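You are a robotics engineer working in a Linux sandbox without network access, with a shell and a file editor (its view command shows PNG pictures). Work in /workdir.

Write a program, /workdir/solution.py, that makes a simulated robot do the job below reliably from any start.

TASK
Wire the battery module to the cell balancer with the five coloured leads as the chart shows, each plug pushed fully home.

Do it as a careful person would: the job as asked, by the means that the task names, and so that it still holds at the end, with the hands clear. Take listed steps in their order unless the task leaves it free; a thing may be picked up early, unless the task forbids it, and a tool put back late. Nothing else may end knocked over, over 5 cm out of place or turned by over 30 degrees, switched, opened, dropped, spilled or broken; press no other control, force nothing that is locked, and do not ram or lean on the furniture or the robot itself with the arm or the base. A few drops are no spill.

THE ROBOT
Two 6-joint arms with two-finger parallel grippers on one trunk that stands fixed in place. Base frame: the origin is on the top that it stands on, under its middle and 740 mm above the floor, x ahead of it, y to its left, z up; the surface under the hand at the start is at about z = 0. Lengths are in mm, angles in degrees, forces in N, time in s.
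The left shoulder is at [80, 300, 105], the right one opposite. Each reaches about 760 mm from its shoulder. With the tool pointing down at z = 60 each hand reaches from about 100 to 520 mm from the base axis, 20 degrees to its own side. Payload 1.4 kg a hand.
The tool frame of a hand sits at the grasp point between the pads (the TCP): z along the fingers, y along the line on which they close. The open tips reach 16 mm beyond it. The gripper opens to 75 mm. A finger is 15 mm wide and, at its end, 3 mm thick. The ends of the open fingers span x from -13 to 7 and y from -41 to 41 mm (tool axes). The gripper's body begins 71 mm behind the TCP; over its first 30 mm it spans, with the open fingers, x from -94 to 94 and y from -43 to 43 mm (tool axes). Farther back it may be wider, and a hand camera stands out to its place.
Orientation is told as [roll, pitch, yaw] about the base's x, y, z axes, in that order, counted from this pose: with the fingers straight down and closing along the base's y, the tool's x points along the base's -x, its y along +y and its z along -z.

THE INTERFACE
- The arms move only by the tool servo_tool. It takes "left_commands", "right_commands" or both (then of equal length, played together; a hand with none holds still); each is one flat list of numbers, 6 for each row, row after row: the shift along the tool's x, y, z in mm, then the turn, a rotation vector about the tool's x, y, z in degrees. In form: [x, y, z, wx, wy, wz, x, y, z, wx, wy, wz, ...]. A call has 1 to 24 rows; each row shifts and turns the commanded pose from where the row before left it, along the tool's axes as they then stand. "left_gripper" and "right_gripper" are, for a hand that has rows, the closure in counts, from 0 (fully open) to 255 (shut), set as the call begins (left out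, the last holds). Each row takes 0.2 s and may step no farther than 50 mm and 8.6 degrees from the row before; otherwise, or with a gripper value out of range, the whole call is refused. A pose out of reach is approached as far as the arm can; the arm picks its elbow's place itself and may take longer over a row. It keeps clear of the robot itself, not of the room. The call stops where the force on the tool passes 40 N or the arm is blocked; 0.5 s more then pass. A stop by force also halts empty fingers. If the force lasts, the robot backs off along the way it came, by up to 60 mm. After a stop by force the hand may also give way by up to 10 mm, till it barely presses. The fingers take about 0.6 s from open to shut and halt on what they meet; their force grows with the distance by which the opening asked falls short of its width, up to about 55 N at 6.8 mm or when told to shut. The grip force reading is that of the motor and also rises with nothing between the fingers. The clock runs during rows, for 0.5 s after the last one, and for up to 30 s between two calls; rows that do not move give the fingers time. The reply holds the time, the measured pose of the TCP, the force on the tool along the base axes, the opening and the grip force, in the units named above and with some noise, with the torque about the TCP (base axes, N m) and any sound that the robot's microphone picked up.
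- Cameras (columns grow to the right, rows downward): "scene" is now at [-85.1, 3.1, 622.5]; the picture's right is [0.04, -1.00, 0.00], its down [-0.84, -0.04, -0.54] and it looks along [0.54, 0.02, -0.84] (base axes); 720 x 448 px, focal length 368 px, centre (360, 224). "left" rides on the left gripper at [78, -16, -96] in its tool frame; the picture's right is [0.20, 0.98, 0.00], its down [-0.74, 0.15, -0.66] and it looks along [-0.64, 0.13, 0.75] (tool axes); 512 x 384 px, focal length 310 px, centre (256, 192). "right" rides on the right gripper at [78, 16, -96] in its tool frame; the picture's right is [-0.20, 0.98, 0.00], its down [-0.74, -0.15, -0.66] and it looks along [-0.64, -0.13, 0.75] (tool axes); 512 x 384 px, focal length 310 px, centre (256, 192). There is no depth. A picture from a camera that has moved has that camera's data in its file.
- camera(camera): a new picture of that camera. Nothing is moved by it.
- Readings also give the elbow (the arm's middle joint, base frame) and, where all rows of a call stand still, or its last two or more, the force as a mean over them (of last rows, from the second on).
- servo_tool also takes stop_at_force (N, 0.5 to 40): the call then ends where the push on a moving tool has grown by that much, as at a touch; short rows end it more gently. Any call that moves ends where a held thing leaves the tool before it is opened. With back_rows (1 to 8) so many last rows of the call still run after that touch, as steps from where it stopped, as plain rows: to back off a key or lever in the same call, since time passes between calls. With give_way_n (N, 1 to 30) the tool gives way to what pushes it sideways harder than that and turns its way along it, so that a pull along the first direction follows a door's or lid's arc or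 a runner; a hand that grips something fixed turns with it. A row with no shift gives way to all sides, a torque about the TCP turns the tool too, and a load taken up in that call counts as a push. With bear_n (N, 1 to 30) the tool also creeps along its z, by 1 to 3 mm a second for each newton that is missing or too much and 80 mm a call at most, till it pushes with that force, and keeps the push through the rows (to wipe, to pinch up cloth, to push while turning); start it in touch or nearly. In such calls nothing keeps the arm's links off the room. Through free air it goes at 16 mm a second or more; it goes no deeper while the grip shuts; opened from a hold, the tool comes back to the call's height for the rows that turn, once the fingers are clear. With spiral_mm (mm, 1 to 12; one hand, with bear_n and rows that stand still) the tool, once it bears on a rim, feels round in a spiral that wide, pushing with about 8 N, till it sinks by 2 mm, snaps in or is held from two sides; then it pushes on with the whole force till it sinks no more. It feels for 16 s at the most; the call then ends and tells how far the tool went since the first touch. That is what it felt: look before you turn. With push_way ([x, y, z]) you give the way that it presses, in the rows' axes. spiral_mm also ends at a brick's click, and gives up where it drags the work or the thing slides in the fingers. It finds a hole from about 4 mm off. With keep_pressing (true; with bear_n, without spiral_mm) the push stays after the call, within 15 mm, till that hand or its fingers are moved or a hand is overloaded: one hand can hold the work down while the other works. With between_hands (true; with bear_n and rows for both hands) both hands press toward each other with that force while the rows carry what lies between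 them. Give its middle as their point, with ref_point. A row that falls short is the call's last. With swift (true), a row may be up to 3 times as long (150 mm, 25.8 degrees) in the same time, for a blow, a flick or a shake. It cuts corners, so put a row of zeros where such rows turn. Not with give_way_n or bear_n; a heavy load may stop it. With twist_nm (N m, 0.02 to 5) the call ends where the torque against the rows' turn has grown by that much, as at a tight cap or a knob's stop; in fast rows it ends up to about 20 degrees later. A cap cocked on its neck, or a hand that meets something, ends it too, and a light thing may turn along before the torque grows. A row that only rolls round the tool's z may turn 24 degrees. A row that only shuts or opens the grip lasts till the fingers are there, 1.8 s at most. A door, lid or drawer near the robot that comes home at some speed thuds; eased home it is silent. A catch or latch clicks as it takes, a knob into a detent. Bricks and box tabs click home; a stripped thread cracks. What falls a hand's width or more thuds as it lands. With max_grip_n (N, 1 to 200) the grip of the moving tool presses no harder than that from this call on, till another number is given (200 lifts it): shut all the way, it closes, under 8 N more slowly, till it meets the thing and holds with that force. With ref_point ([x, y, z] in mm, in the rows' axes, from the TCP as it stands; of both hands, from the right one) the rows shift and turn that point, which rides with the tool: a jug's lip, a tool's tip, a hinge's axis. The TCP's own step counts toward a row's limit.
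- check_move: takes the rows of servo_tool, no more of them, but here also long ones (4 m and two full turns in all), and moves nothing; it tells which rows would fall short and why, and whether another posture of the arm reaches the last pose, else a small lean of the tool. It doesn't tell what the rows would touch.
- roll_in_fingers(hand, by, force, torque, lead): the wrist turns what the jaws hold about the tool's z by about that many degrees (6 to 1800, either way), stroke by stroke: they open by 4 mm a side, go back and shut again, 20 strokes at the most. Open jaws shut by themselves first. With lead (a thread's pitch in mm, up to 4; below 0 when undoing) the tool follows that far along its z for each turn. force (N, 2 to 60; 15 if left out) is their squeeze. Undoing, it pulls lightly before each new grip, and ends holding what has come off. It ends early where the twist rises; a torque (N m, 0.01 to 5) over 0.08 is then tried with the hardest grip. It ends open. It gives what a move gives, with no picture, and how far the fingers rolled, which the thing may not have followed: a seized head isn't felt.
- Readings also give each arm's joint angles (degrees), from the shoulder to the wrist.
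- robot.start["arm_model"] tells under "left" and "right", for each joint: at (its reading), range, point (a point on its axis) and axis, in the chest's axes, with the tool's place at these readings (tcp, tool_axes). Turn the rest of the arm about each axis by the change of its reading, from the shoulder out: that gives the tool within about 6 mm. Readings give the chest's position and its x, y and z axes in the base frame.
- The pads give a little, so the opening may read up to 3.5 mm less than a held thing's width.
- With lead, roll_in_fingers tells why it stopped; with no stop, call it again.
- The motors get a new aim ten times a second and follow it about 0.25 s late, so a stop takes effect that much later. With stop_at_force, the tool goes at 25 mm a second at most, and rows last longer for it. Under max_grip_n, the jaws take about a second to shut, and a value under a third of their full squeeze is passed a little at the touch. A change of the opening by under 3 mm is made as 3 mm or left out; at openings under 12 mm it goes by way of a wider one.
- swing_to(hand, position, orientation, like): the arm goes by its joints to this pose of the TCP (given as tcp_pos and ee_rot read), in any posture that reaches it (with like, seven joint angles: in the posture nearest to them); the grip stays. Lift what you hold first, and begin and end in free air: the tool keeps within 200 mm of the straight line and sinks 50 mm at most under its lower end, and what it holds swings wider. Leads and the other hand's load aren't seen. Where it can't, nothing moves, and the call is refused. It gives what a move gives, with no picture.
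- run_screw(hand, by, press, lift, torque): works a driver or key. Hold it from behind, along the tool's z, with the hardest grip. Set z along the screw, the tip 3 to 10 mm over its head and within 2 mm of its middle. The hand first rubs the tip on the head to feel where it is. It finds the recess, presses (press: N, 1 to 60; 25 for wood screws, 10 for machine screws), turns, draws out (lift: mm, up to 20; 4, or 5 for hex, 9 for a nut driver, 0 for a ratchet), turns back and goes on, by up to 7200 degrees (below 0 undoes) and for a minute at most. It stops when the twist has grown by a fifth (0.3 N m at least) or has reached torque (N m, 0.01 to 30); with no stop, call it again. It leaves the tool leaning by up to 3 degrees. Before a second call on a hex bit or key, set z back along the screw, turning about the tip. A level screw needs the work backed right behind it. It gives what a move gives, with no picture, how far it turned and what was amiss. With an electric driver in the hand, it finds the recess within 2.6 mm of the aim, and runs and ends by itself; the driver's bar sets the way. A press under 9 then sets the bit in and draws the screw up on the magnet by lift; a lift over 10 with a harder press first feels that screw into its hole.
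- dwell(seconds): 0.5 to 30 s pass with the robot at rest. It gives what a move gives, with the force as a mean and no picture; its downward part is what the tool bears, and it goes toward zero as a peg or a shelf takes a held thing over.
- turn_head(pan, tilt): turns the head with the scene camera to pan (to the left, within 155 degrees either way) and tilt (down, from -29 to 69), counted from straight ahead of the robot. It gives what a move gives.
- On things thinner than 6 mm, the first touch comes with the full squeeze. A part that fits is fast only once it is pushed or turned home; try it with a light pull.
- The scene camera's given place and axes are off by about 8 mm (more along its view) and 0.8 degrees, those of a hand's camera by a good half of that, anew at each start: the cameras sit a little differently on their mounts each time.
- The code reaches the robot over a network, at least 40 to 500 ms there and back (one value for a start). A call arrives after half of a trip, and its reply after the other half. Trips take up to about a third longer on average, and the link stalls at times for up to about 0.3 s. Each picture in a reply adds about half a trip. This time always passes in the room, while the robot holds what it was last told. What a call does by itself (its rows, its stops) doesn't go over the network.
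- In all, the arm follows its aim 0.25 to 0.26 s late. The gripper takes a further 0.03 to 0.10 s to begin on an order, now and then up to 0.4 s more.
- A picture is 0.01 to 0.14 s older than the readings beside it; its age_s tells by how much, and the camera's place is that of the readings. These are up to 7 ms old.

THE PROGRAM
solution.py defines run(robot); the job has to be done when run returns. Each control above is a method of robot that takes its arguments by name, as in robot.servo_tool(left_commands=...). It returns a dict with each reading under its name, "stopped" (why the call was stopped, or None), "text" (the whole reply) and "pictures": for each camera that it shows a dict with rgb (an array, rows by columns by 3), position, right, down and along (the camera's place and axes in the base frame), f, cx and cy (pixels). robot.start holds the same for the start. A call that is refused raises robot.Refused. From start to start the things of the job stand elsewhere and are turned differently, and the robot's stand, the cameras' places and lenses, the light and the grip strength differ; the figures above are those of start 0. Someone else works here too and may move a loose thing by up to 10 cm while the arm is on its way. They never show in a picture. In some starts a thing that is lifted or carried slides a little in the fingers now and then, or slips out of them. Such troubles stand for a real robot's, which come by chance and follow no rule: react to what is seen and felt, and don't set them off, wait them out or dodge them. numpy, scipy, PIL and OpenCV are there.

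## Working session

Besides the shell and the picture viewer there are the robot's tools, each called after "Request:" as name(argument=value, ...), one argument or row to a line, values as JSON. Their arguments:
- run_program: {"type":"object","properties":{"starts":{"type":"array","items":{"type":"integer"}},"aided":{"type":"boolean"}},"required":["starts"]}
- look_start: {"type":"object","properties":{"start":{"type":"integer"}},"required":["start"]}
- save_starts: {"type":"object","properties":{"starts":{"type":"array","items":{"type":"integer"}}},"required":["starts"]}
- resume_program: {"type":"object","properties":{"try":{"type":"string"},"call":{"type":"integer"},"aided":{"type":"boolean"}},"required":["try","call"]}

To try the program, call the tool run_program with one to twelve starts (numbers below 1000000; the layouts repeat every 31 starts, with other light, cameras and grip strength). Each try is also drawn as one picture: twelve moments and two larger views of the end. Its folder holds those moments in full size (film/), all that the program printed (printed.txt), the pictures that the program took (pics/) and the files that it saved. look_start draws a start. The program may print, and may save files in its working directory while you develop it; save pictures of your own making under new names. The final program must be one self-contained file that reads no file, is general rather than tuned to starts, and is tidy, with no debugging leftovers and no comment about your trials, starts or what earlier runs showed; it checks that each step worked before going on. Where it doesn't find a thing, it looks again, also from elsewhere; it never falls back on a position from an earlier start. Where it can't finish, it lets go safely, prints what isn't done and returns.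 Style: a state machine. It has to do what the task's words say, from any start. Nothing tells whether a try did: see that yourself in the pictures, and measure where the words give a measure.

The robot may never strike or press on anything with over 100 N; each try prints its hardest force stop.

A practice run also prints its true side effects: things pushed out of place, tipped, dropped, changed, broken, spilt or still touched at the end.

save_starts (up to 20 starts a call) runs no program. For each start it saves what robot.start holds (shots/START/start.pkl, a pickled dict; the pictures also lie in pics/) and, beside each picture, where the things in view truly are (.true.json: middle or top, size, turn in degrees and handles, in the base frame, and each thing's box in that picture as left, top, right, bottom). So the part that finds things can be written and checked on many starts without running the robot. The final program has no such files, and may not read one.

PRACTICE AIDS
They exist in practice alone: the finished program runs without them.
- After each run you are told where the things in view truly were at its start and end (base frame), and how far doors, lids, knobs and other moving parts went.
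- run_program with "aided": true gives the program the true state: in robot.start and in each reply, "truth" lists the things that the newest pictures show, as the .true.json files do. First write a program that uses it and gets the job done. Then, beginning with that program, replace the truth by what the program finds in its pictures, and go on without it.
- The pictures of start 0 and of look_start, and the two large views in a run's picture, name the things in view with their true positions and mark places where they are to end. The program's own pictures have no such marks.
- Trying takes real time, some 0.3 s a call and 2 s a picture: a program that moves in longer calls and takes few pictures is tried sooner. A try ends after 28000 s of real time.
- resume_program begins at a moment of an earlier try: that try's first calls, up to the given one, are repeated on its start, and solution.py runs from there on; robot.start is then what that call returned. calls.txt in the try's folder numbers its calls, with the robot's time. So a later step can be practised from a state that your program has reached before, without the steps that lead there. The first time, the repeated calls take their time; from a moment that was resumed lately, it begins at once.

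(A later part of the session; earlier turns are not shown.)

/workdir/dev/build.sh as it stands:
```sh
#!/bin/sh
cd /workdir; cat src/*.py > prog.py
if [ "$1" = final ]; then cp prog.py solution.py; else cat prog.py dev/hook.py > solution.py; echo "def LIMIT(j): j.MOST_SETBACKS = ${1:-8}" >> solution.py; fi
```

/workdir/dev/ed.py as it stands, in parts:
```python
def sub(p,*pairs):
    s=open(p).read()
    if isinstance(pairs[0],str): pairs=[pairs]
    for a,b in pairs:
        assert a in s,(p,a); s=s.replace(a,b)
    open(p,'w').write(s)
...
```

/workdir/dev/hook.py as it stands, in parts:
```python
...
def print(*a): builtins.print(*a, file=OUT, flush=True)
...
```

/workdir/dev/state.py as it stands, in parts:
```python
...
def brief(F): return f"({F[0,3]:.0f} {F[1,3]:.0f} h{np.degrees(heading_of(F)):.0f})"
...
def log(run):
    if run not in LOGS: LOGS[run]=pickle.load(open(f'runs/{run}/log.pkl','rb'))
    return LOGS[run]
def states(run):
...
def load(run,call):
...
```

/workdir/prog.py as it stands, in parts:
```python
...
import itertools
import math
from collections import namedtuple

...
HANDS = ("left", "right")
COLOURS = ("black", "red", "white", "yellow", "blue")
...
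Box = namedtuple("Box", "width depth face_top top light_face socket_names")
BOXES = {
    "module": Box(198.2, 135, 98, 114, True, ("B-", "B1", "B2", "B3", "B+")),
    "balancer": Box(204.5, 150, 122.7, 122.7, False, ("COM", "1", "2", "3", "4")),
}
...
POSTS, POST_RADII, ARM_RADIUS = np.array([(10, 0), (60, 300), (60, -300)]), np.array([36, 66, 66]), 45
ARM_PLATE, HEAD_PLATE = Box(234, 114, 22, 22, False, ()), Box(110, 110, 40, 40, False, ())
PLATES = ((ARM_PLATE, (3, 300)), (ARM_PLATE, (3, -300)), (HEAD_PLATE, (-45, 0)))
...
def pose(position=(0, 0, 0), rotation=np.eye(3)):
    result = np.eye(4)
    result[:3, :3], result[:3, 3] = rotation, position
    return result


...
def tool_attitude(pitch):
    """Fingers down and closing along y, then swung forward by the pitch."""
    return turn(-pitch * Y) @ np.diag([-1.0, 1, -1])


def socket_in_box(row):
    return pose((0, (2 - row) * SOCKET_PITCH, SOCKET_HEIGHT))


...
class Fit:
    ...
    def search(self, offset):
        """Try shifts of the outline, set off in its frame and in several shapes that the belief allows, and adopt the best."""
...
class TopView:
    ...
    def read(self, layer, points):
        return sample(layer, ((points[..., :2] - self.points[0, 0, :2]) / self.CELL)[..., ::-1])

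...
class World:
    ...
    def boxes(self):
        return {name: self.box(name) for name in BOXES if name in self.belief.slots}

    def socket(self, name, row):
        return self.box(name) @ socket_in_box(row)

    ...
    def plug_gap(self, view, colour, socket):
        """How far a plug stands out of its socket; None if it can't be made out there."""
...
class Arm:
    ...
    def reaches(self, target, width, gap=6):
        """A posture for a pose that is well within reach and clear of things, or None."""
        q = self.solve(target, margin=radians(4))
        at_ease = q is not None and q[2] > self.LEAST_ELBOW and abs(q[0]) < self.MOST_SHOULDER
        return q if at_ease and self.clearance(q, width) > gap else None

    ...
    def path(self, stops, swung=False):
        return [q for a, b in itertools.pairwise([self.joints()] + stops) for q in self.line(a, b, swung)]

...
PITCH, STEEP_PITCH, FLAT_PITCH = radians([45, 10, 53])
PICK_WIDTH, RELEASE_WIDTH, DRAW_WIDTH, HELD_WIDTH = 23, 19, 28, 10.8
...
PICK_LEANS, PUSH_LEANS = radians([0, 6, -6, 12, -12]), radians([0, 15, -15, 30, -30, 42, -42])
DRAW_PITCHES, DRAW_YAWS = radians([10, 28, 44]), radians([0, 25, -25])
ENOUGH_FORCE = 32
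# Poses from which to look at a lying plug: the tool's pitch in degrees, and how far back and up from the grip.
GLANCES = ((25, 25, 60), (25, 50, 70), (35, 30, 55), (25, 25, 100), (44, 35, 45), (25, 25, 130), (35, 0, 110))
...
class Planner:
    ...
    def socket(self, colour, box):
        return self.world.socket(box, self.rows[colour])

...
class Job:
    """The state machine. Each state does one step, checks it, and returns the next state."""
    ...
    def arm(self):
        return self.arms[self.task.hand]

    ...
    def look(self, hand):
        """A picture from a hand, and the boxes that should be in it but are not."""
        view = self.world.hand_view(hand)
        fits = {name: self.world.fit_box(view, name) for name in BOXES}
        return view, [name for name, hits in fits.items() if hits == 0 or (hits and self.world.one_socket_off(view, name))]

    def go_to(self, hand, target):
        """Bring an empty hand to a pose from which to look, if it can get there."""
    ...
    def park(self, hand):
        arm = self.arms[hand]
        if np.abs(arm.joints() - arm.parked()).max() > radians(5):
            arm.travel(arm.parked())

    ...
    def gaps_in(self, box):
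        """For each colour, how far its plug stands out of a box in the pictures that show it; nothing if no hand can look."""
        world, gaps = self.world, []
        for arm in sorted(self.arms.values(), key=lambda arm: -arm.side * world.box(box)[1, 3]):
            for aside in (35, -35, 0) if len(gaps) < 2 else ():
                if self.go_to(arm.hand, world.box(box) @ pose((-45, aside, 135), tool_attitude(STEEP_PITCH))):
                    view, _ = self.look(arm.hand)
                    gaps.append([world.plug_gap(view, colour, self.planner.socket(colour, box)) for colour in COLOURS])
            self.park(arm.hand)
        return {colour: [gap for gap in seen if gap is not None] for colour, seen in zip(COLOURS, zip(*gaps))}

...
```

View /workdir/runs/029_start227/film.png

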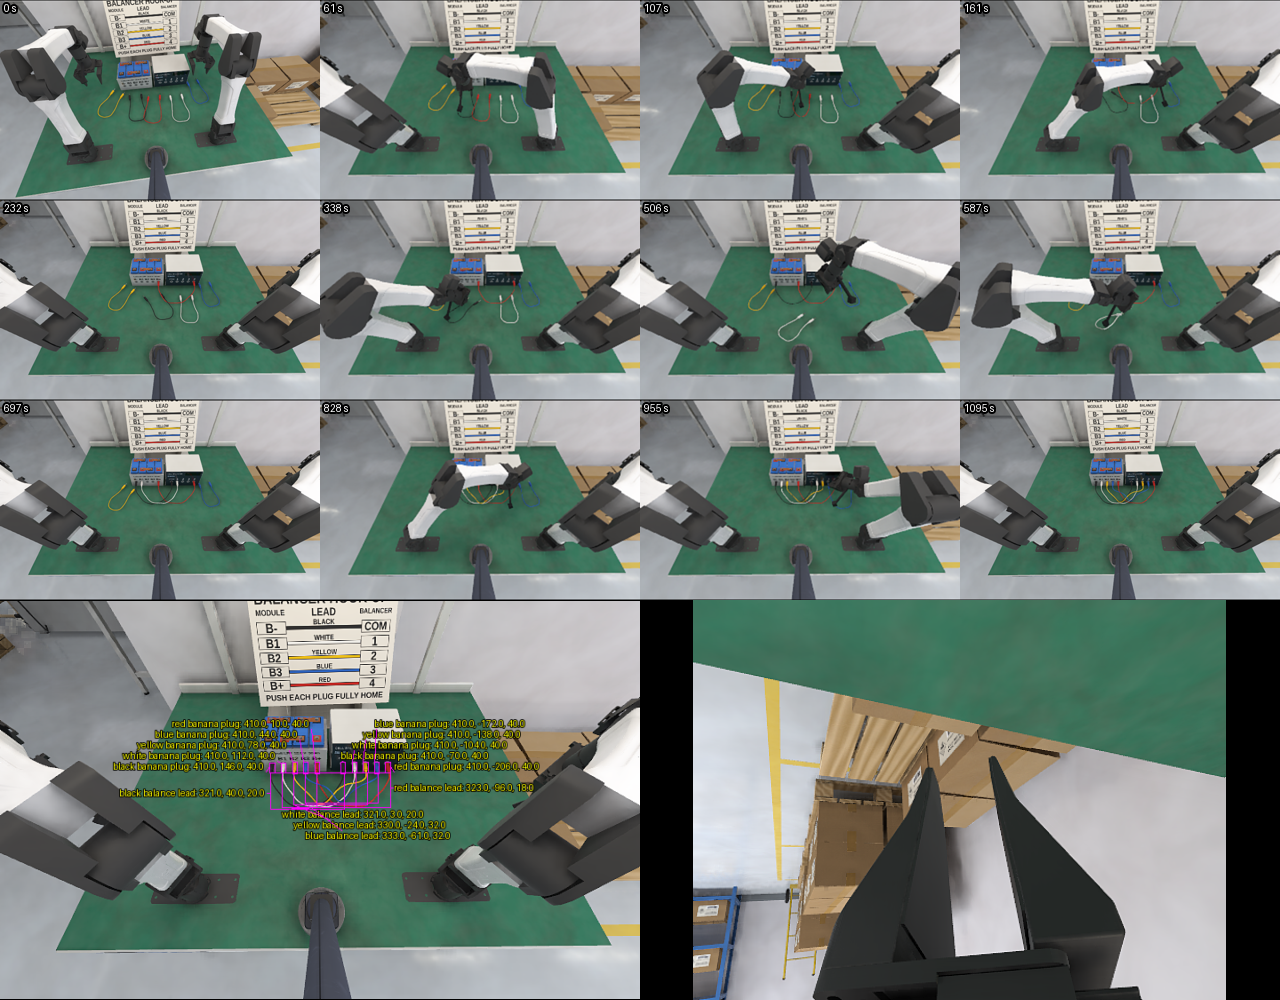

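```bash
cd /workdir && for r in 233 246 256; do echo "#### $r"; grep -n -B14 -A8 "held thing left" runs/029_start$r/out.txt | cut -c1-140 | grep -v "plugs \|fit\["; done; cat dev/state.py | head -30
```

```text
#### 233
703-      move n=5 at [361.3 -40.3 107.3] err [-2.1  2.2 -7.3] 
704-      move n=22 at [189.5 487.2 169.8] err [-2.4 -1.2 -0.2] 
705-[315] t=629.8 survey
709-      order blue
710-  == TASK Drawi blue cover 0.0 (382 -220 6 h-12) right DRAW to (346 -255 6 h3) cost 54
711-  == EXPECT (474 -221 6 h-11) (469 -263 6 h-38) [[0.0, -10.0, 0.0], [0.0, -10.0, 0.0]]
712-[316] t=629.8 draw_clear
713-      move n=14 at [ 378.5 -220.2   59.2] err [-1.3 -0.9 -0.4] 
714-      move n=5 at [ 382.  -218.9   36.6] err [2.1 0.4 2. ] 
715-      creep err [-0.9  1.3 -0.8] 
716-      creep err [-0.3  0.6  5.4] 
717:      !! stop stopped in row 4 (right hand): the held thing left the tool; the commanded pose is now the measured one
718-      move n=2 at [ 377. -221.   23.] err [-2.8 -1.6 -3.6] 
719-      move n=2 at [ 366.2 -232.4   23.6] err [-1.2 -0.4 -2.9] 
720-      move n=2 at [ 348.  -253.    24.8] err [-0.1 -1.5 -1.8] 
721-      move n=2 at [ 344.8 -255.8   20.5] err [ 0.3 -0.6 -1. ] 
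722-      move n=1 at [ 344.  -255.6   15.7] err [-0.4 -0.4 -0.9] 
723-[326] t=652.6 withdraw
724-      move n=5 at [ 342.9 -253.3   90.3] err [-1.  -3.7 -4.7] 
725-      move n=14 at [ 191.8 -486.7  167.2] err [-0.1  1.7 -2.8] 
#### 246
323-[147] t=256.1 survey
329-      order white yellow blue
330-  == TASK Drawi white cover 0.0 (188 130 6 h7) left DRAW to (273 277 6 h-44) cost 104
331-  == EXPECT (285 119 6 h-75) (260 90 6 h-84) [[0.0, -10.0, 0.0], [0.0, -10.0, 0.0]]
332-[148] t=256.1 draw_clear
333-      move n=20 at [185.1 128.5  58.6] err [-1.  -1.2 -1. ] 
334-      move n=5 at [185.2 128.7  34.5] err [-0.8 -1.  -0. ] 
335-      creep err [-0.7 -0.3  0.1] 
336-      creep err [-0.1 -0.2  7.9] 
337:      !! stop stopped in row 2 (left hand): the held thing left the tool; the commanded pose is now the measured one
338-      move n=2 at [185.7 130.6  26. ] err [-0.3  0.8 -0.6] 
339-      move n=2 at [193.6 129.8  25.9] err [ 3.2 -3.3 -0.6] 
340-      move n=2 at [203.6 142.   26.1] err [ 1.6 -0.8 -0.5] 
341-      move n=2 at [219.4 157.   25.7] err [ 1.  -2.3 -0.9] 
342-      move n=2 at [237.  179.9  26.1] err [ 0.9 -2.3 -0.4] 
343-      move n=2 at [254.2 206.7  25.8] err [ 2.8 -2.5 -0.8] 
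344-      move n=2 at [264.1 234.7  25.5] err [ 2.1 -1.3 -1.1] 
345-      move n=2 at [265.4 256.9  25.1] err [-2.3 -1.5 -1.5] 
#### 256
267-      order red white yellow blue
268-  == HIDDEN blue (497 -261 6 h-4)
269-      order red white yellow blue
270-  == TASK Drawi red cover 0.0 (182 75 6 h64) right DRAW to (122 -147 6 h114) cost 176
271-  == EXPECT (218 -11 6 h49) (253 -28 6 h35) [[0.0, -10.0, 0.0], [0.0, -10.0, 0.0]]
272-[95] t=195.0 draw_clear
273-      move n=28 at [181.   71.6  60.3] err [-0.1 -1.3  0.8] 
274-      move n=5 at [182.5  74.5  34.3] err [ 1.4  1.6 -0.3] 
275-      creep err [-0.9  0.4  0.6] 
276-      creep err [-1.2  0.  10.9] 
277:      !! stop stopped in row 2 (right hand): the held thing left the tool; the commanded pose is now the measured one
278-      move n=2 at [181.1  73.4  26. ] err [-0.1  0.4 -0.6] 
279-      move n=2 at [177.6  58.1  23.1] err [ 0.7  1.6 -3.5] 
280-      move n=2 at [167.6  16.2  22.1] err [ 1.4  0.9 -4.5] 
281-      move n=2 at [151.6 -37.5  23.5] err [-0.6  0.7 -3.1] 
282-      move n=2 at [138.9 -91.   24.1] err [ 0.6  0.7 -2.5] 
283-      move n=2 at [ 128.3 -129.7   24.3] err [ 0.7  3.1 -2.3] 
284-      move n=2 at [ 123.5 -147.3   23.5] err [ 0.2  1.9 -3.1] 
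285-      move n=2 at [ 122.7 -149.5   21. ] err [-0.6 -0.2  4.5] 
# load(run, call): present code's World/Planner in the state that the run's own program had just before that call
import sys,pickle,os,glob,importlib.util; sys.path.insert(0,'.'); os.environ['OUTF']='tmp/replay.txt'
import numpy as np, cv2, prog
from prog import *
np.set_printoptions(suppress=True,precision=1,linewidth=200)
def brief(F): return f"({F[0,3]:.0f} {F[1,3]:.0f} h{np.degrees(heading_of(F)):.0f})"
def dec(r): return dict(r,pictures={c:dict(p,rgb=cv2.imdecode(p['rgb'],1)) for c,p in r['pictures'].items()})
LOGS={}
def log(run):
    if run not in LOGS: LOGS[run]=pickle.load(open(f'runs/{run}/log.pkl','rb'))
    return LOGS[run]
def states(run):
    f=f'tmp/state_{run}.pkl'; L=log(run)
    if not os.path.exists(f):
        spec=importlib.util.spec_from_file_location('S',f'runs/{run}/solution.py'); S=importlib.util.module_from_spec(spec); spec.loader.exec_module(S); out={}
        class End(BaseException): pass
        class Play:
            class Refused(Exception): pass
            def __init__(s): s.start=dec(L[0][2]); s.i=0
            def __getattr__(s,name):
                def g(**k):
                    s.i+=1
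                    if s.i>=len(L) or L[s.i][0]!=name: raise End
                    if name=='camera':
                        w=S.JOB.world; out[s.i]=pickle.dumps((w.belief.slots,w.belief.mean,w.belief.cov,w.seated,w.last_seen_from,{k:v for k,v in w.readings.items() if k!='pictures'},w.plug_colour,w.plug_base,w.holder))
                    return dec(L[s.i][2])
                return g
        try: S.run(Play())
        except End: pass
        pickle.dump(out,open(f,'wb'))
```

```bash
cd /workdir && cat > dev/pinch.py <<'E'
import sys; sys.path.insert(0,'dev')
from state import *
for run in sys.argv[1:]:
    L=log(run)
    for i,(n,k,r) in enumerate(L):
        for h in HANDS:
            if k.get(h+'_gripper')==246:
                ws=[]
                for n2,k2,r2 in L[i:i+14]:
                    if k2.get(h+'_gripper',246)!=246: break
                    ws.append(f"{r2[h+'_width']}/{r2[h+'_finger_force']:.0f}")
                print(run,i,'STOP' if r['stopped'] else '    ',*ws)
E
python3 dev/pinch.py $(ls runs | grep -E "^02[89]")
```

```text
Traceback (most recent call last):
  File "/workdir/dev/pinch.py", line 11, in <module>
    ws.append(f"{r2[h+'_width']}/{r2[h+'_finger_force']:.0f}")
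                 ~~^^^^^^^^^^^^
KeyError: 'right_width'
```

```bash
cd /workdir && sed -i "s/                    ws.append/                    if h+'_width' in r2: ws.append/" dev/pinch.py && python3 dev/pinch.py $(ls runs | grep -E "^02[89]") | cut -c1-150
```

```text
028_start130 30      10.4/48 10.4/48 10.4/48 10.4/48 10.4/47 10.4/48 10.4/48 10.4/48 10.4/48 10.4/48 10.4/48
028_start130 62      10.7/50 10.7/51 10.7/51 10.7/52 10.7/52 10.7/51 10.7/51 10.7/51 10.7/52 10.7/51 10.7/52
028_start130 99      10.7/45 10.7/44 10.7/45 10.7/45 10.7/44 10.7/44 10.7/44 10.7/44 10.7/44 10.7/44 10.7/45
028_start130 148      10.7/46 10.7/45 10.7/46 10.7/46 10.7/45 10.7/46 10.7/46 10.7/46 10.7/46 10.7/46 10.7/46
028_start130 180      4.1/2 3.0/5 3.0/5 3.0/5 3.0/5 3.0/5 3.0/5 3.0/5
028_start130 200      3.3/7 3.3/7 3.3/6 3.3/6 3.3/6 3.3/6 3.3/6 3.3/6 3.3/7 3.3/6 3.3/6 3.3/7
028_start130 225      10.4/50 10.4/50 10.4/51 10.4/51 10.4/50 10.4/50 10.4/50 10.4/50 10.4/50 10.4/50 10.7/52 10.4/51
028_start130 262      10.7/49 10.7/48 10.7/47 10.7/48 10.7/48 10.7/48 10.7/47 10.7/48 10.7/48 10.7/47 10.7/48 10.7/48
028_start130 300      10.7/44 10.7/45 10.4/43 10.7/44 10.7/44 10.7/44 10.7/43 10.4/43 10.7/44 10.4/42 10.7/44 10.7/44
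028_start130 335      10.7/43 10.7/42 10.7/42 10.7/43 10.7/42 10.7/42 10.7/42 10.7/42 10.7/43 10.7/43 10.7/42 10.7/42 10.7/42
028_start130 373      10.7/44 10.7/43 10.7/43 10.7/43 10.7/42 10.7/43 10.7/43 10.7/43 10.7/43 10.7/43 10.7/42 10.7/43 10.7/43
028_start130 409      3.0/7 3.0/8 3.0/8 3.0/8 3.0/8 3.0/8 3.0/7 3.0/7 3.0/8 3.0/8 3.0/7
028_start130 431      10.7/50 10.4/50 10.4/50 10.4/50 10.4/50 10.4/50 10.4/50 10.4/50 10.4/50 10.4/50 10.4/50 10.4/50
028_start130 466      10.7/42 10.7/42 10.7/41 10.7/41 10.7/42 10.7/41 10.7/42 10.7/41 10.7/41 10.7/42 10.7/41 10.7/41 10.7/42
028_start158 31      10.8/45 10.8/45 10.8/45 10.8/45 10.8/45 10.8/45 10.8/45 10.8/45 10.8/45 10.8/45 10.8/45
028_start158 62      10.8/40 10.8/40 10.8/40 10.8/40 10.8/40 10.8/40 10.8/40 10.8/40 10.8/41 10.8/40 10.8/40
028_start158 95      10.8/37 10.8/36 10.8/36 10.8/36 10.8/37 10.8/37 10.8/36 10.8/37 10.8/37 10.8/36 10.8/36
028_start158 128      10.8/44 10.8/45 10.8/45 10.8/44 10.8/45 10.8/45 10.8/45 10.8/45 10.8/45 10.8/46 10.8/45
028_start158 165      3.2/7 3.2/7 3.2/7 3.2/6 3.2/6 3.2/7
028_start158 180      3.2/7 3.2/7 3.2/7 3.2/7 3.2/7 3.2/7 3.2/7 3.2/7 3.2/8 3.2/7 3.2/7 3.2/8
028_start158 202      6.2/45 6.2/45 6.2/45 6.2/45 6.2/45 6.2/45 6.2/45 6.2/45 6.2/45 6.2/45 6.2/45 6.2/45 6.2/45 6.2/44
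028_start158 225 STOP 3.2/3 3.2/4 3.2/4
028_start158 240      10.8/44 10.8/44 10.8/44 10.8/44 10.8/44 10.8/44 10.8/45 10.8/44 10.8/44 10.8/44 10.8/44
028_start158 271      11.0/45 10.8/45 10.8/44 10.8/44 10.8/44 10.8/44 10.8/44 10.8/44 10.8/44 10.8/44 10.8/45
028_start158 315      11.0/44 10.8/44 10.8/44 10.8/44 10.8/44 10.8/43 10.8/44 10.8/44 10.8/44 10.8/44 10.8/44 10.8/43
028_start158 350      10.8/45 10.8/45 10.8/45 10.8/44 10.8/45 10.8/45 10.8/44 10.8/45 10.8/44 10.8/44 10.8/45 10.8/44 10.8/45
028_start158 388      10.8/46 10.8/46 10.8/46 10.8/45 10.8/46 10.8/46 10.8/46 10.8/45 10.8/46 10.8/46 10.8/46
028_start158 420      10.8/44 10.8/44 10.8/44 10.8/44 10.8/44 10.8/44 10.8/44 10.8/45 10.8/44 10.8/44 10.8/44 10.8/44
028_start158 469      10.8/46 10.8/46 10.8/46 10.8/46 10.8/46
028_start161 30      10.9/47 10.9/47 10.9/46 10.9/47 10.9/47 10.9/47 10.9/47 10.9/47 10.9/46 10.9/47 10.9/47
028_start161 61      10.9/49 10.8/48 10.8/49 10.8/48 10.8/48 10.8/48 10.8/48 10.8/48 10.8/48 10.8/47 10.8/48
028_start161 96      10.9/52 10.9/52 10.9/52 10.9/52 10.9/52 10.9/52 10.9/52 10.9/53 10.9/52 10.9/53 10.9/52
028_start161 127      10.6/42 10.6/42 10.6/42 10.6/42 10.6/42 10.6/42 10.6/42 10.6/42 10.6/42 10.6/42 10.6/42
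028_start161 196      3.2/8 3.1/7 3.1/8 3.1/8 3.1/8 3.1/8 3.1/8 3.1/8 3.1/8 3.1/8
028_start161 218      10.9/53 10.9/52 10.9/52 10.9/52 10.9/52 10.9/52 10.9/53 10.9/52 10.9/53 10.9/52 10.9/52
028_start161 253      10.8/44 10.8/44 10.8/44 10.7/43 10.7/43 10.7/43 10.7/43 10.7/43 10.7/44 10.7/43 10.7/44 10.7/43
028_start161 297      10.6/50 10.4/49 10.4/50 10.6/51 10.4/50 10.7/50 10.6/50 10.6/50 10.4/49 10.6/49 10.4/49 10.6/50
028_start161 333      10.8/44 10.7/44 10.7/44 10.7/44 10.7/44 10.7/44 10.7/44 10.7/44 10.7/44 10.7/44 10.7/44 10.7/44 10.7/45
028_start161 385      4.1/4 3.3/4 3.3/4 3.3/4 3.3/4 3.3/4 3.3/4 3.3/4 3.3/4 3.3/4 3.3/4
028_start161 407      10.9/50 10.6/48 10.6/49 10.6/48 10.6/48 10.6/48 10.6/48 10.6/47 10.6/48 10.6/48 10.6/48 10.6/48
028_start161 442      10.9/44 10.9/44 10.9/44 10.9/44 10.9/44 10.9/44 10.9/44 10.9/44 10.9/44 10.9/44 10.9/44 10.9/44 10.9/44
028_start165 30      10.6/47 10.6/46 10.6/46 10.6/46 10.6/46 10.6/47 10.6/46 10.6/46 10.6/46 10.6/47 10.9/48
028_start165 60      10.6/54 10.6/53 10.6/53 10.6/54 10.6/53 10.6/54 10.6/54 10.6/53 10.6/53 10.6/54 10.6/54
028_start165 117      3.3/7 3.3/7 3.3/7 3.3/7 3.3/7
028_start165 132      3.3/7 3.3/8 3.3/7 3.3/7 3.3/8 3.3/7 3.3/7 3.3/7 3.3/7
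028_start165 151      3.3/5 3.3/4 3.3/4 3.3/4 3.3/4 3.3/4 3.3/4 3.3/4
028_start165 172      10.9/52 10.9/52 10.9/51 10.9/52 10.9/51 10.9/52 10.9/51 10.9/51 10.9/52 10.9/52 10.9/52
028_start165 224      10.9/52 10.9/51 10.9/51 10.9/52 10.9/51 10.9/51 10.9/51 10.9/52 10.9/51 10.9/52 10.9/52
028_start165 257      3.3/9 3.3/8 3.3/8 3.3/8 3.3/8 3.3/8 3.3/9 3.3/8 3.3/8
028_start165 277      10.9/56 10.6/53 10.6/53 10.6/53 10.6/53 10.6/54
028_start165 296      10.6/50 10.6/50 10.6/49 10.6/50 10.6/50 10.6/49 10.6/50 10.6/50 10.6/50 10.6/50 10.6/50 10.6/50
028_start165 329      10.9/44 10.9/44 10.9/44 10.9/44 10.9/44
028_start165 347      10.9/45 10.6/45 10.6/45 10.6/44 10.6/44 10.6/44 10.6/44 10.6/44 10.6/44 10.6/45 10.6/45 10.6/43
028_start165 400      10.9/45 10.9/45 10.9/45 10.9/45 10.9/45 10.9/45 10.9/45 10.9/45 10.9/45 10.9/44 10.9/45 10.9/45
028_start165 435      10.6/51 10.6/51 10.6/51 10.6/51 10.6/51 10.6/51 10.6/50 10.6/51 10.6/51 10.6/52 10.6/52 10.6/50 10.6/51
028_start165 470      4.3/6 3.3/9 3.3/9 3.3/9 3.3/9 3.3/9 3.3/9 3.3/8 3.3/9
028_start165 490      10.9/50 10.9/49 10.9/50 10.9/50 10.9/50 10.9/50 10.9/50 10.9/50 10.9/50 10.9/50 10.9/49 10.9/50
028_start165 524      10.6/52 10.6/52 10.6/52 10.6/52 10.6/52 10.6/52 10.6/52 10.6/52 10.6/52 10.6/52 10.6/52 10.6/52
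028_start174 31      10.8/42 10.5/40 10.5/40 10.5/40 10.5/40 10.5/40 10.5/40 10.5/40 10.5/40 10.5/40 10.5/40
028_start174 102      10.8/42 10.8/42 10.8/42 10.8/42 10.8/42 10.8/42 10.8/42 10.8/42 10.8/42 10.8/42 10.8/42
028_start174 143      10.5/44 10.8/46 10.5/44 10.8/44 10.5/43 10.5/43 10.5/44 10.8/44 10.8/46 10.8/44 10.8/44
028_start174 185      10.5/49 10.5/49 10.5/50 10.5/49 10.5/49 10.5/49 10.5/48 10.5/49 10.5/49 10.5/49 10.5/49
028_start174 215 STOP 1.4/58 1.4/58
028_start174 227 STOP 3.5/1 2.1/0 2.1/0 2.1/0 2.1/0 2.1/0 2.1/0
028_start174 244      1.8/57 3.1/11
028_start174 259      10.5/44 10.5/43 10.5/44 10.5/45 10.5/44 10.5/44 10.5/44 10.5/44 10.5/44 10.5/44 10.5/44
028_start174 302      10.8/50 10.5/49 10.5/48 10.5/48 10.5/48 10.5/49 10.5/49 10.5/49 10.5/49 10.5/48 10.5/49
028_start174 343      10.5/43 10.5/43 10.5/42 10.5/43 10.5/42 10.5/43 10.5/43 10.5/43 10.5/43 10.5/43 10.5/43
028_start174 376      10.5/42 10.5/43 10.5/43 10.5/44 10.5/43 10.5/43 10.5/43 10.5/43 10.5/43 10.5/44 10.5/43 10.5/43
028_start174 413      10.5/43 10.5/43 10.5/42 10.5/43 10.5/43 10.5/43 10.5/43 10.5/43 10.5/42 10.5/43 10.5/43 10.5/43 10.5/42
028_start174 449      10.5/42 10.5/42 10.5/42 10.5/42 10.5/42 10.5/42 10.5/42 10.5/42 10.5/42 10.5/42 10.5/42 10.5/42 10.5/42
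028_start179 31      11.0/44 11.0/44 11.0/44 11.0/44 11.0/44 11.0/44 11.0/44 11.0/44 11.0/44 11.0/45 11.0/44
028_start179 62      11.0/46 11.0/46 11.0/46 11.0/46 11.0/46 11.0/47 11.0/46 11.0/47 11.0/46 11.0/46 11.0/46
028_start179 112      11.0/48 11.0/48 11.0/48 11.0/48 11.0/48 11.0/48 11.0/48 11.0/47 11.0/48 11.0/48 11.0/48
028_start179 144      11.0/46 11.0/46 11.0/46 11.0/46 11.0/46 11.0/46 11.0/46 11.0/46 11.0/46 10.8/46 10.8/46
028_start179 175      3.2/8 3.2/7 3.2/8 3.2/7 3.2/7 3.2/7 3.2/7 3.2/8
028_start179 192      3.4/5 3.2/4 3.2/4 3.2/4 3.2/4 3.2/3 3.2/4
028_start179 212      11.0/45 11.0/44 11.0/44 11.0/44 11.0/44 11.0/45 11.0/44 11.0/44 11.0/45 11.0/44 11.0/44 11.0/45
028_start179 246      3.2/7 3.2/7 3.2/6 3.2/6 3.2/7 3.2/6 3.2/6 3.2/6 3.2/6
028_start179 265      3.4/5 3.2/4 3.2/4 3.2/5 3.2/5 3.2/4
028_start179 281      3.4/4 3.4/4 3.4/4 3.4/4 3.4/4 3.4/4
028_start179 300      11.0/41 11.0/40 11.0/40 11.0/41 11.0/40 11.0/40 11.0/40 11.0/41 11.0/40 11.0/41 11.0/41 11.0/40
028_start179 333      3.8/5 3.4/2 3.4/3 3.4/4 3.4/4 3.4/3 3.4/3 3.4/3 3.4/3
028_start179 353      11.0/46 11.0/45 11.0/45 11.0/45 11.0/45 11.0/45 11.0/46 11.0/46 11.0/45 11.0/45 11.0/46 11.0/46
028_start179 389      11.0/47 11.0/46 11.0/46 11.0/46 11.0/46 11.0/46 11.0/46 11.0/46 11.0/46 11.0/46 11.0/47 11.0/46 11.0/46
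028_start179 463      3.1/7 3.2/7 3.2/6 3.2/6 3.2/7 3.2/8 3.2/8 3.2/7
028_start179 482      11.0/46 11.0/46 11.0/47 11.0/46 11.0/47 11.0/47 11.0/47 11.0/47 11.0/47 11.0/46 11.0/47
028_start179 515      11.0/47 11.0/46 11.0/46 11.0/46 11.0/46 11.0/47 11.0/46 11.0/47 11.0/47 11.0/46 11.0/46 11.0/46 11.0/46
028_start181 31      10.6/50 10.4/48 10.4/48 10.4/48 10.4/49 10.4/48 10.4/48 10.4/48 10.4/48 10.4/48 10.4/48
028_start181 75      10.6/41 10.6/41 10.6/40 10.6/41 10.6/41 10.6/42 10.6/41 10.6/42 10.6/41 10.6/41 10.6/42
028_start181 107 STOP 3.4/4 3.4/4 3.4/4 3.4/4 3.4/3 3.4/4 3.4/4
028_start181 127      10.9/49 10.9/49 10.9/48 10.9/49 10.9/49 10.9/48 10.9/49 10.9/49 10.9/49 10.9/48 10.9/48
028_start181 161      10.6/48 10.6/47 10.6/47 10.6/47 10.6/47 10.6/47 10.6/48 10.6/47 10.6/47 10.6/47 10.6/47
028_start181 207      10.9/43 10.6/42 10.6/42 10.6/43 10.6/42 10.6/43 10.6/43 10.6/42 10.6/42 10.6/42 10.6/43
028_start181 239      10.6/52 10.4/52 10.4/52 10.4/52 10.4/52
028_start181 257      10.9/44 10.6/43 10.6/44 10.6/44 10.6/44 10.6/44 10.6/43 10.6/43 10.6/43 10.6/43 10.6/43 10.6/43
028_start181 293      10.9/46 10.9/46 10.9/47 10.9/46 10.9/46 10.9/46 10.9/47 10.9/47 10.9/47 10.9/45 10.9/46
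028_start181 326      10.6/52 10.4/51 10.4/52 10.4/51 10.4/51 10.4/50 10.4/51 10.4/51 10.4/51 10.4/51 10.4/51 10.6/52 10.6/52
028_start181 363      10.9/45 10.9/45 10.9/45 10.9/45 10.9/44 10.9/44 10.9/45 10.9/45 10.9/45 10.9/45 10.9/45
028_start181 396      10.6/50 10.6/51 10.6/50 10.6/50 10.6/50 10.6/51 10.6/51 10.6/51 10.6/50 10.6/51 10.6/51
028_start185 31      10.8/48 10.8/47 10.8/47 10.8/47 10.8/47 10.8/47 10.8/47 10.8/47 10.8/47 10.8/46 10.8/46
028_start185 63      10.8/54 10.8/54 10.8/54 10.8/54 10.8/54 10.8/54 10.8/54 10.8/54 10.8/54 10.8/54 10.8/53
028_start185 102 STOP 3.4/5 3.4/5 3.4/5 3.4/5 3.4/5 3.4/4 3.4/5 3.4/5
028_start185 120      3.0/7 3.2/8 3.2/7 3.2/8 3.2/8 3.2/7 3.2/8 3.2/8 3.2/8
028_start185 142      10.8/50 10.8/50 10.8/50 10.8/50 10.8/50 10.8/50 10.8/50 10.8/51 10.8/50 10.8/50 10.8/50 10.8/50
028_start185 176      10.8/56 10.8/56 10.8/55 10.8/56 10.8/55 10.8/55 10.8/55 10.8/55 10.8/56 10.8/56
028_start185 199      10.8/55 10.8/55 10.8/54 10.8/54 10.8/55 10.8/54 10.8/54 10.8/55 10.8/55 10.8/54 10.8/54 10.8/54 10.8/54
028_start185 235      4.2/5 3.2/7 3.2/7 3.2/7 3.2/6 3.2/7 3.2/7
028_start185 255      10.8/50 10.8/51 10.8/50 10.8/50 10.8/50 10.8/50 10.8/50 10.8/50 10.8/50 10.8/50 10.8/50 10.8/50
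028_start185 291      10.8/54 10.8/54 10.8/54 10.8/54 10.8/53 10.8/53 10.8/53 10.8/53 10.8/54 10.8/54 10.8/54 10.8/54
028_start185 340      10.8/53 10.8/54 10.8/55 1.9/0 1.9/0
028_start185 353      3.2/8 3.0/8 3.0/8 3.0/8 3.0/8 3.0/7 3.0/8 3.2/8
028_start185 373      10.8/50 10.8/50 10.8/50 10.8/50 10.8/50 10.8/49 10.8/49 10.8/50 10.8/50 10.8/50 10.8/49
028_start185 403      11.0/56 10.8/55 10.8/55 10.8/55 10.8/54 10.8/55 10.8/55 10.8/55 10.8/55 10.8/55 10.8/55 10.8/55
028_start185 466      10.8/54 10.8/55 10.8/54 10.8/54 10.8/54 10.8/54 10.8/54 10.8/54 10.8/55 10.8/54 10.8/54 10.8/55
028_start185 501      10.8/52 10.8/53 10.8/53 10.8/52 10.8/53 10.8/53 10.8/53 10.8/52 10.8/53 10.8/53 10.8/53 10.8/53 10.8/52
029_start220 171      4.1/4 1.9/0 1.9/0 1.9/0 1.9/0 1.9/0 1.9/0 1.9/0 1.9/0 1.9/0 1.9/0 1.9/0 1.9/0
029_start220 197      3.1/6 3.1/6 3.1/8 3.1/7 3.1/6 3.1/7 3.1/7 3.1/7 3.1/7
029_start220 216      3.6/5 3.4/4 3.4/4 3.4/4 3.4/4 3.4/4 3.4/4
029_start227 92      3.2/6 3.2/5 3.2/5 3.2/5 3.2/5
029_start227 107      3.5/6 3.2/6 3.2/5 3.2/5 3.2/5 3.2/5 3.2/5 3.2/5
029_start227 125      3.2/4 3.2/3 3.2/4 3.2/4 3.2/3 3.2/4 3.2/3 3.2/4 3.2/4
029_start227 217      3.5/7 3.2/7 3.2/7 3.2/7 3.2/7 3.2/7 3.2/7 3.2/6 3.2/7
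029_start227 237      3.2/6 3.2/6 3.2/6 3.2/6 3.2/6 3.2/6 3.2/6
029_start227 427      3.5/6 3.5/4 3.5/4 3.5/4 3.5/5 3.5/5 3.5/4 3.5/5 3.5/5 3.5/4 3.5/5
029_start233 321 STOP 3.1/6 3.1/6 3.1/6 3.1/6 3.1/6 3.1/6
029_start233 335      3.5/6 3.1/5 3.1/5 3.1/6 3.1/5 3.1/6 3.1/5 3.1/5
029_start238 154      2.7/4 2.9/4 3.1/5 2.9/5 2.9/5 2.9/4 2.9/5
029_start245 155      3.4/8 3.1/7 3.1/7 3.1/8 3.1/7 3.1/7 3.1/7 3.1/7 3.1/7
029_start246 153 STOP 1.6/56 3.4/1 3.0/0 3.0/0 3.0/0 3.0/0 3.0/0 3.0/0 3.0/0 3.0/0 3.0/0 3.0/0
029_start246 175      1.9/0 2.9/5 2.9/5 2.9/5 2.9/5 2.9/6 2.9/5 2.9/5 2.9/5 2.9/6
029_start246 334      3.3/7 3.3/7 3.3/8 3.3/8 3.3/7 3.3/8 3.3/8 3.3/7
029_start251 179      3.2/8 3.0/8 3.0/7 3.0/7 3.0/7 3.0/8 3.2/8 3.2/8 3.2/8 3.2/7 3.2/8 3.2/7 3.2/8
029_start251 202      3.5/5 3.2/5 3.2/5 3.2/4 3.2/4 3.2/5
029_start256 101 STOP 3.0/5 3.0/6 3.0/6 3.0/5 3.0/6 3.0/6 3.0/6 3.0/6 3.4/6
029_start256 186      3.4/4 3.4/5 3.4/4 3.4/5 3.4/4 3.4/4
029_start256 391      3.4/5 3.4/4 3.4/5 3.4/4 3.4/4 3.4/4 3.4/4
```

```bash
cd /workdir && sed -n 30,60p dev/state.py; grep -n "inspect" runs/029_start246/out.txt runs/029_start238/out.txt; cat dev/mkres.sh; cat dev/ed.py
```

```text
        pickle.dump(out,open(f,'wb'))
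    return pickle.load(open(f,'rb'))
def load(run,call):
    L=log(run)
    class R:
        start=dec(L[0][2])
        def camera(s,camera): return dec(L[call][2])
    j=Job(R()); w=j.world
    w.belief.slots,w.belief.mean,w.belief.cov,w.seated,w.last_seen_from,w.readings,w.plug_colour,w.plug_base,w.holder=pickle.loads(states(run)[call])
    for k,n in (('girth',1),('plug',6)):
        if k not in w.belief.slots: w.belief.reset(k,[0]*n)
    j.planner=Planner(w,j.arms,dict(black=0,white=1,yellow=2,blue=3,red=4))
    return j
def scene_calls(run): return [i for i,(n,k,r) in enumerate(log(run)) if n=='camera' and k['camera']=='scene']
def truth(run,call,colour): return [(t['centre'],t['yaw']+90) for t in log(run)[call][2].get('truth',[]) if t['name']==colour+' banana plug']
runs/029_start246/out.txt:826:[420] t=774.5 inspect
runs/029_start238/out.txt:1136:[526] t=792.9 inspect
#!/bin/sh
# mkres.sh RUNDIR CALL EXTRA.py : solution.py = that run's own program + present hook + replay up to CALL + extra
cd /workdir; sed '/^# ================= dev hook/,$d' runs/$1/solution.py > solution.py; cat dev/hook.py >> solution.py
sed -n '/^def LIMIT/,$p' runs/$1/solution.py | sed '/^RESUME/,$d' >> solution.py; echo "RESUME = ('$1', $2)" >> solution.py; cat $3 >> solution.py
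def sub(p,*pairs):
    s=open(p).read()
    if isinstance(pairs[0],str): pairs=[pairs]
    for a,b in pairs:
        assert a in s,(p,a); s=s.replace(a,b)
    open(p,'w').write(s)
def between(p,a,b,new):
    s=open(p).read(); i=s.index(a); j=s.index(b,i); open(p,'w').write(s[:i]+new+s[j:])
A,B,C,D,J=('src/'+n+'.py' for n in ('a_geometry','b_sight','c_world','d_motion','e_job'))
```

```bash
cd /workdir && cat > dev/insp.py <<'E'
import sys; sys.path.insert(0,'dev')
from state import *
for run,call in (('029_start246',420),('029_start238',526),('029_start233',None)):
    st=states(run); call=min(c for c in st if c>(call or max(st)-1))
    j=load(run,call); w=j.world
    print(run,call,[brief(b) for b in w.boxes().values()])
    for box in BOXES:
      for pitch,back,h in ((10,45,135),(10,60,120),(20,45,130),(25,45,125),(25,60,115),(35,45,120)):
        print('  ',box,pitch,back,h,[''.join('x' if arm.reaches(w.box(box)@pose((-back,a,h),tool_attitude(radians(pitch))),PICK_WIDTH,12) is not None else '.' for a in (35,0,-35)) for arm in j.arms.values()])
E
timeout 550 python3 dev/insp.py
```

```text
seated 10 setbacks 3
029_start246 423 ['(509 96 h-27)', '(341 -39 h-45)']
   module 10 45 135 ['...', '...']
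   module 10 60 120 ['xxx', '...']
   module 20 45 130 ['xxx', '...']
   module 25 45 125 ['xxx', '...']
   module 25 60 115 ['xxx', '...']
   module 35 45 120 ['xxx', '...']
   balancer 10 45 135 ['xxx', '..x']
   balancer 10 60 120 ['xxx', '.xx']
   balancer 20 45 130 ['xxx', '..x']
   balancer 25 45 125 ['xxx', '...']
   balancer 25 60 115 ['xxx', '..x']
   balancer 35 45 120 ['xxx', '...']
seated 10 setbacks 2
029_start238 528 ['(438 -25 h11)', '(427 -230 h1)']
   module 10 45 135 ['...', '..x']
   module 10 60 120 ['x..', 'xxx']
   module 20 45 130 ['x..', 'xxx']
   module 25 45 125 ['xx.', 'xxx']
   module 25 60 115 ['xxx', 'xxx']
   module 35 45 120 ['xxx', 'xxx']
   balancer 10 45 135 ['...', 'xxx']
   balancer 10 60 120 ['...', 'xxx']
   balancer 20 45 130 ['...', 'xxx']
   balancer 25 45 125 ['...', 'xxx']
   balancer 25 60 115 ['...', 'xxx']
   balancer 35 45 120 ['...', 'xxx']
seated 10 setbacks 2
029_start233 432 ['(452 174 h-0)', '(413 -44 h-1)']
   module 10 45 135 ['xxx', '...']
   module 10 60 120 ['xxx', '...']
   module 20 45 130 ['xxx', '...']
   module 25 45 125 ['xxx', '...']
   module 25 60 115 ['xxx', '...']
   module 35 45 120 ['xxx', '...']
   balancer 10 45 135 ['...', 'xxx']
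   balancer 10 60 120 ['x..', 'xxx']
   balancer 20 45 130 ['xx.', 'xxx']
   balancer 25 45 125 ['xxx', 'xxx']
   balancer 25 60 115 ['xxx', 'xxx']
   balancer 35 45 120 ['xxx', 'xxx']
```

```bash
cd /workdir && python3 - <<'E'
import sys; sys.path.insert(0,'dev')
from ed import *
sub(J,("""        world, gaps = self.world, []
        for arm in sorted(self.arms.values(), key=lambda arm: -arm.side * world.box(box)[1, 3]):
            for aside in (35, -35, 0) if len(gaps) < 2 else ():
                if self.go_to(arm.hand, world.box(box) @ pose((-45, aside, 135), tool_attitude(STEEP_PITCH))):
""","""        world, gaps = self.world, []
        arms = sorted(self.arms.values(), key=lambda arm: -arm.side * world.box(box)[1, 3])
        for pitch, arm in itertools.product(INSPECTION_PITCHES, arms):
            for aside in (35, -35, 0) if len(gaps) < 2 else ():
                if self.go_to(arm.hand, world.box(box) @ pose((-45, aside, 135), tool_attitude(pitch))):
"""),
("""DRAW_PITCHES, DRAW_YAWS = radians([10, 28, 44]), radians([0, 25, -25])
""","""DRAW_PITCHES, DRAW_YAWS = radians([10, 28, 44]), radians([0, 25, -25])
INSPECTION_PITCHES = radians([10, 22, 35])
"""))
E
sed -i 's/((10,45,135),.*(35,45,120))/((10,45,135),(22,45,135),(35,45,135))/' dev/insp.py && sh dev/build.sh 16 && python3 dev/insp.py | grep -v balancer
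cat > tmp/extra.py <<'E'
INSPECTION_PITCHES = radians([10, 22, 35])
def gaps_in(self, box):
        world, gaps = self.world, []
        arms = sorted(self.arms.values(), key=lambda arm: -arm.side * world.box(box)[1, 3])
        for pitch, arm in itertools.product(INSPECTION_PITCHES, arms):
            for aside in (35, -35, 0) if len(gaps) < 2 else ():
                if self.go_to(arm.hand, world.box(box) @ pose((-45, aside, 135), tool_attitude(pitch))):
                    view, _ = self.look(arm.hand)
                    gaps.append([world.plug_gap(view, colour, self.planner.socket(colour, box)) for colour in COLOURS])
            self.park(arm.hand)
        print('gaps', box, gaps)
        return {colour: [gap for gap in seen if gap is not None] for colour, seen in zip(COLOURS, zip(*gaps))}
Job.gaps_in = gaps_in
E
```

```text
029_start246 423 ['(509 96 h-27)', '(341 -39 h-45)']
   module 10 45 135 ['...', '...']
   module 22 45 135 ['xxx', '...']
   module 35 45 135 ['xxx', '...']
029_start238 528 ['(438 -25 h11)', '(427 -230 h1)']
   module 10 45 135 ['...', '..x']
   module 22 45 135 ['xx.', 'xxx']
   module 35 45 135 ['xxx', 'xxx']
029_start233 432 ['(452 174 h-0)', '(413 -44 h-1)']
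   module 10 45 135 ['xxx', '...']
   module 22 45 135 ['xxx', '...']
   module 35 45 135 ['xxx', '...']
```

```bash
cd /workdir && ls runs | grep -E "^02[1-9]" | grep -v "^027" | python3 -c "
import sys,collections
c=collections.defaultdict(list)
for l in sys.stdin:
    r,s=l.strip().split('_start'); c[int(s)%31].append(r[1:])
print({k:' '.join(c[k]) for k in range(31)})"; awk 'length>160{print FILENAME": "FNR": "length}' src/*.py; python3 - <<'E'
import ast,re,collections
s=open('/workdir/prog.py').read(); t=ast.parse(s)
names=collections.Counter(re.findall(r'[A-Za-z_]\w*',re.sub(r'"""(.|\n)*?"""|#.*','',s)))
print([n for n,c in names.items() if c==1 and (n.isupper() or re.search(r'def '+n+r'\(',s) or re.search(r'self\.'+n+r'\b',s) or re.search(r'import .*\b'+n,s))])
for f in ast.walk(t):
    if isinstance(f,ast.FunctionDef):
        st={n.id for n in ast.walk(f) if isinstance(n,ast.Name) and isinstance(n.ctx,ast.Store)}|{a.arg for a in f.args.args}
        ld={n.id for n in ast.walk(f) if isinstance(n,ast.Name) and isinstance(n.ctx,ast.Load)}
        if st-ld-{'_','self'}: print(f.name,st-ld-{'_','self'})
E
```

```text
{0: '22 23', 1: '21', 2: '21', 3: '22 23 28 29 29', 4: '22', 5: '22', 6: '21 26 28 28', 7: '22', 8: '21 29', 9: '', 10: '22 23 28 29', 11: '22', 12: '', 13: '22', 14: '22', 15: '22 26', 16: '22 29', 17: '22', 18: '23', 19: '23 24 28', 20: '23 24 25 26', 21: '21 29', 22: '23', 23: '21', 24: '23 26 28', 25: '24 25 26', 26: '24 28', 27: '24 25', 28: '24 25 26 29', 29: '24 25 25 25 26 26 29', 30: '24 25 28'}
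['math', 'B1', 'B2', 'B3', 'COM', 'INTER_LINEAR', '__getitem__']
```

```bash
cd /workdir && grep -n "socket_names\|math\." src/*.py; python3 - <<'E'
import re,collections
s=open('/workdir/prog.py').read()
code=re.sub(r'"""(.|\n)*?"""|#.*','',s)
names=collections.Counter(re.findall(r'[A-Za-z_]\w*',code))
print(sorted(n for n,c in names.items() if c==1))
E
```

```text
src/a_geometry.py:37:Box = namedtuple("Box", "width depth face_top top light_face socket_names")
['All', 'B1', 'B2', 'B3', 'COM', 'Exception', 'INTER_LINEAR', 'Not', '__getitem__', '__name__', '_commands', '_contact_force', '_ee_rot', '_gripper', '_joint', '_tcp_pos', '_width', '_wrist_torque', 'add', 'another', 'arccos', 'arcsin', 'are', 'arm_model', 'ascontiguousarray', 'at', 'chart', 'clear', 'collections', 'come', 'continue', 'could', 'csgraph', 'cumsum', 'cx', 'cy', 'del', 'diag', 'didn', 'dilate', 'discard', 'doesn', 'don', 'done', 'down', 'dstack', 'e3', 'eigh', 'erode', 'exp', 'fillConvexPoly', 'filter2D', 'find', 'from_euler', 'full_matrices', 'hasn', 'have', 'heard', 'hole', 'ij', 'index', 'indexing', 'indices', 'insert', 'int32', 'into', 'isinf', 'its', 'ix_', 'j', 'join', 'lies', 'math', 'medianBlur', 'meshgrid', 'nj', 'nkj', 'nvuk', 'on', 'optimize', 'permutations', 'pointPolygonTest', 'polylines', 'property', 'remap', 'resize', 'return_inverse', 'return_predecessors', 'servo_tool', 'sight', 'slice', 'slid', 'slipped', 'snap', 'socket_names', 'sort', 'sparse', 'square', 'str', 'svd', 'taken', 'takewhile', 'tcp', 'ten', 'text', 'tile', 'to', 'tool_axes', 'touches', 'transform', 'type', 'unique', 'vu', 'xyz', 'yet', 'zip_longest']
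```

```bash
cd /workdir && python3 - <<'E'
import sys; sys.path.insert(0,'dev')
from ed import *
sub(A,("import math\n",""),
('top light_face socket_names")','top light_face")'),
(', True, ("B-", "B1", "B2", "B3", "B+")),',', True),'),
(', False, ("COM", "1", "2", "3", "4")),',', False),'),
("Box(234, 114, 22, 22, False, ()), Box(110, 110, 40, 40, False, ())","Box(234, 114, 22, 22, False), Box(110, 110, 40, 40, False)"),
('''def socket_in_box(row):
''','''def socket_in_box(row):
    """The rows of the chart, from the top down, name the sockets of either box from left to right."""
'''))
E
sh dev/build.sh 16 && python3 -c "import prog; print(prog.BOXES)"; cd runs && rm -rf 020_* 021_* 022_* 023_* 027_*; ls | wc -l
```

```text
{'module': Box(width=198.2, depth=135, face_top=98, top=114, light_face=True), 'balancer': Box(width=204.5, depth=150, face_top=122.7, top=122.7, light_face=False)}
40
```

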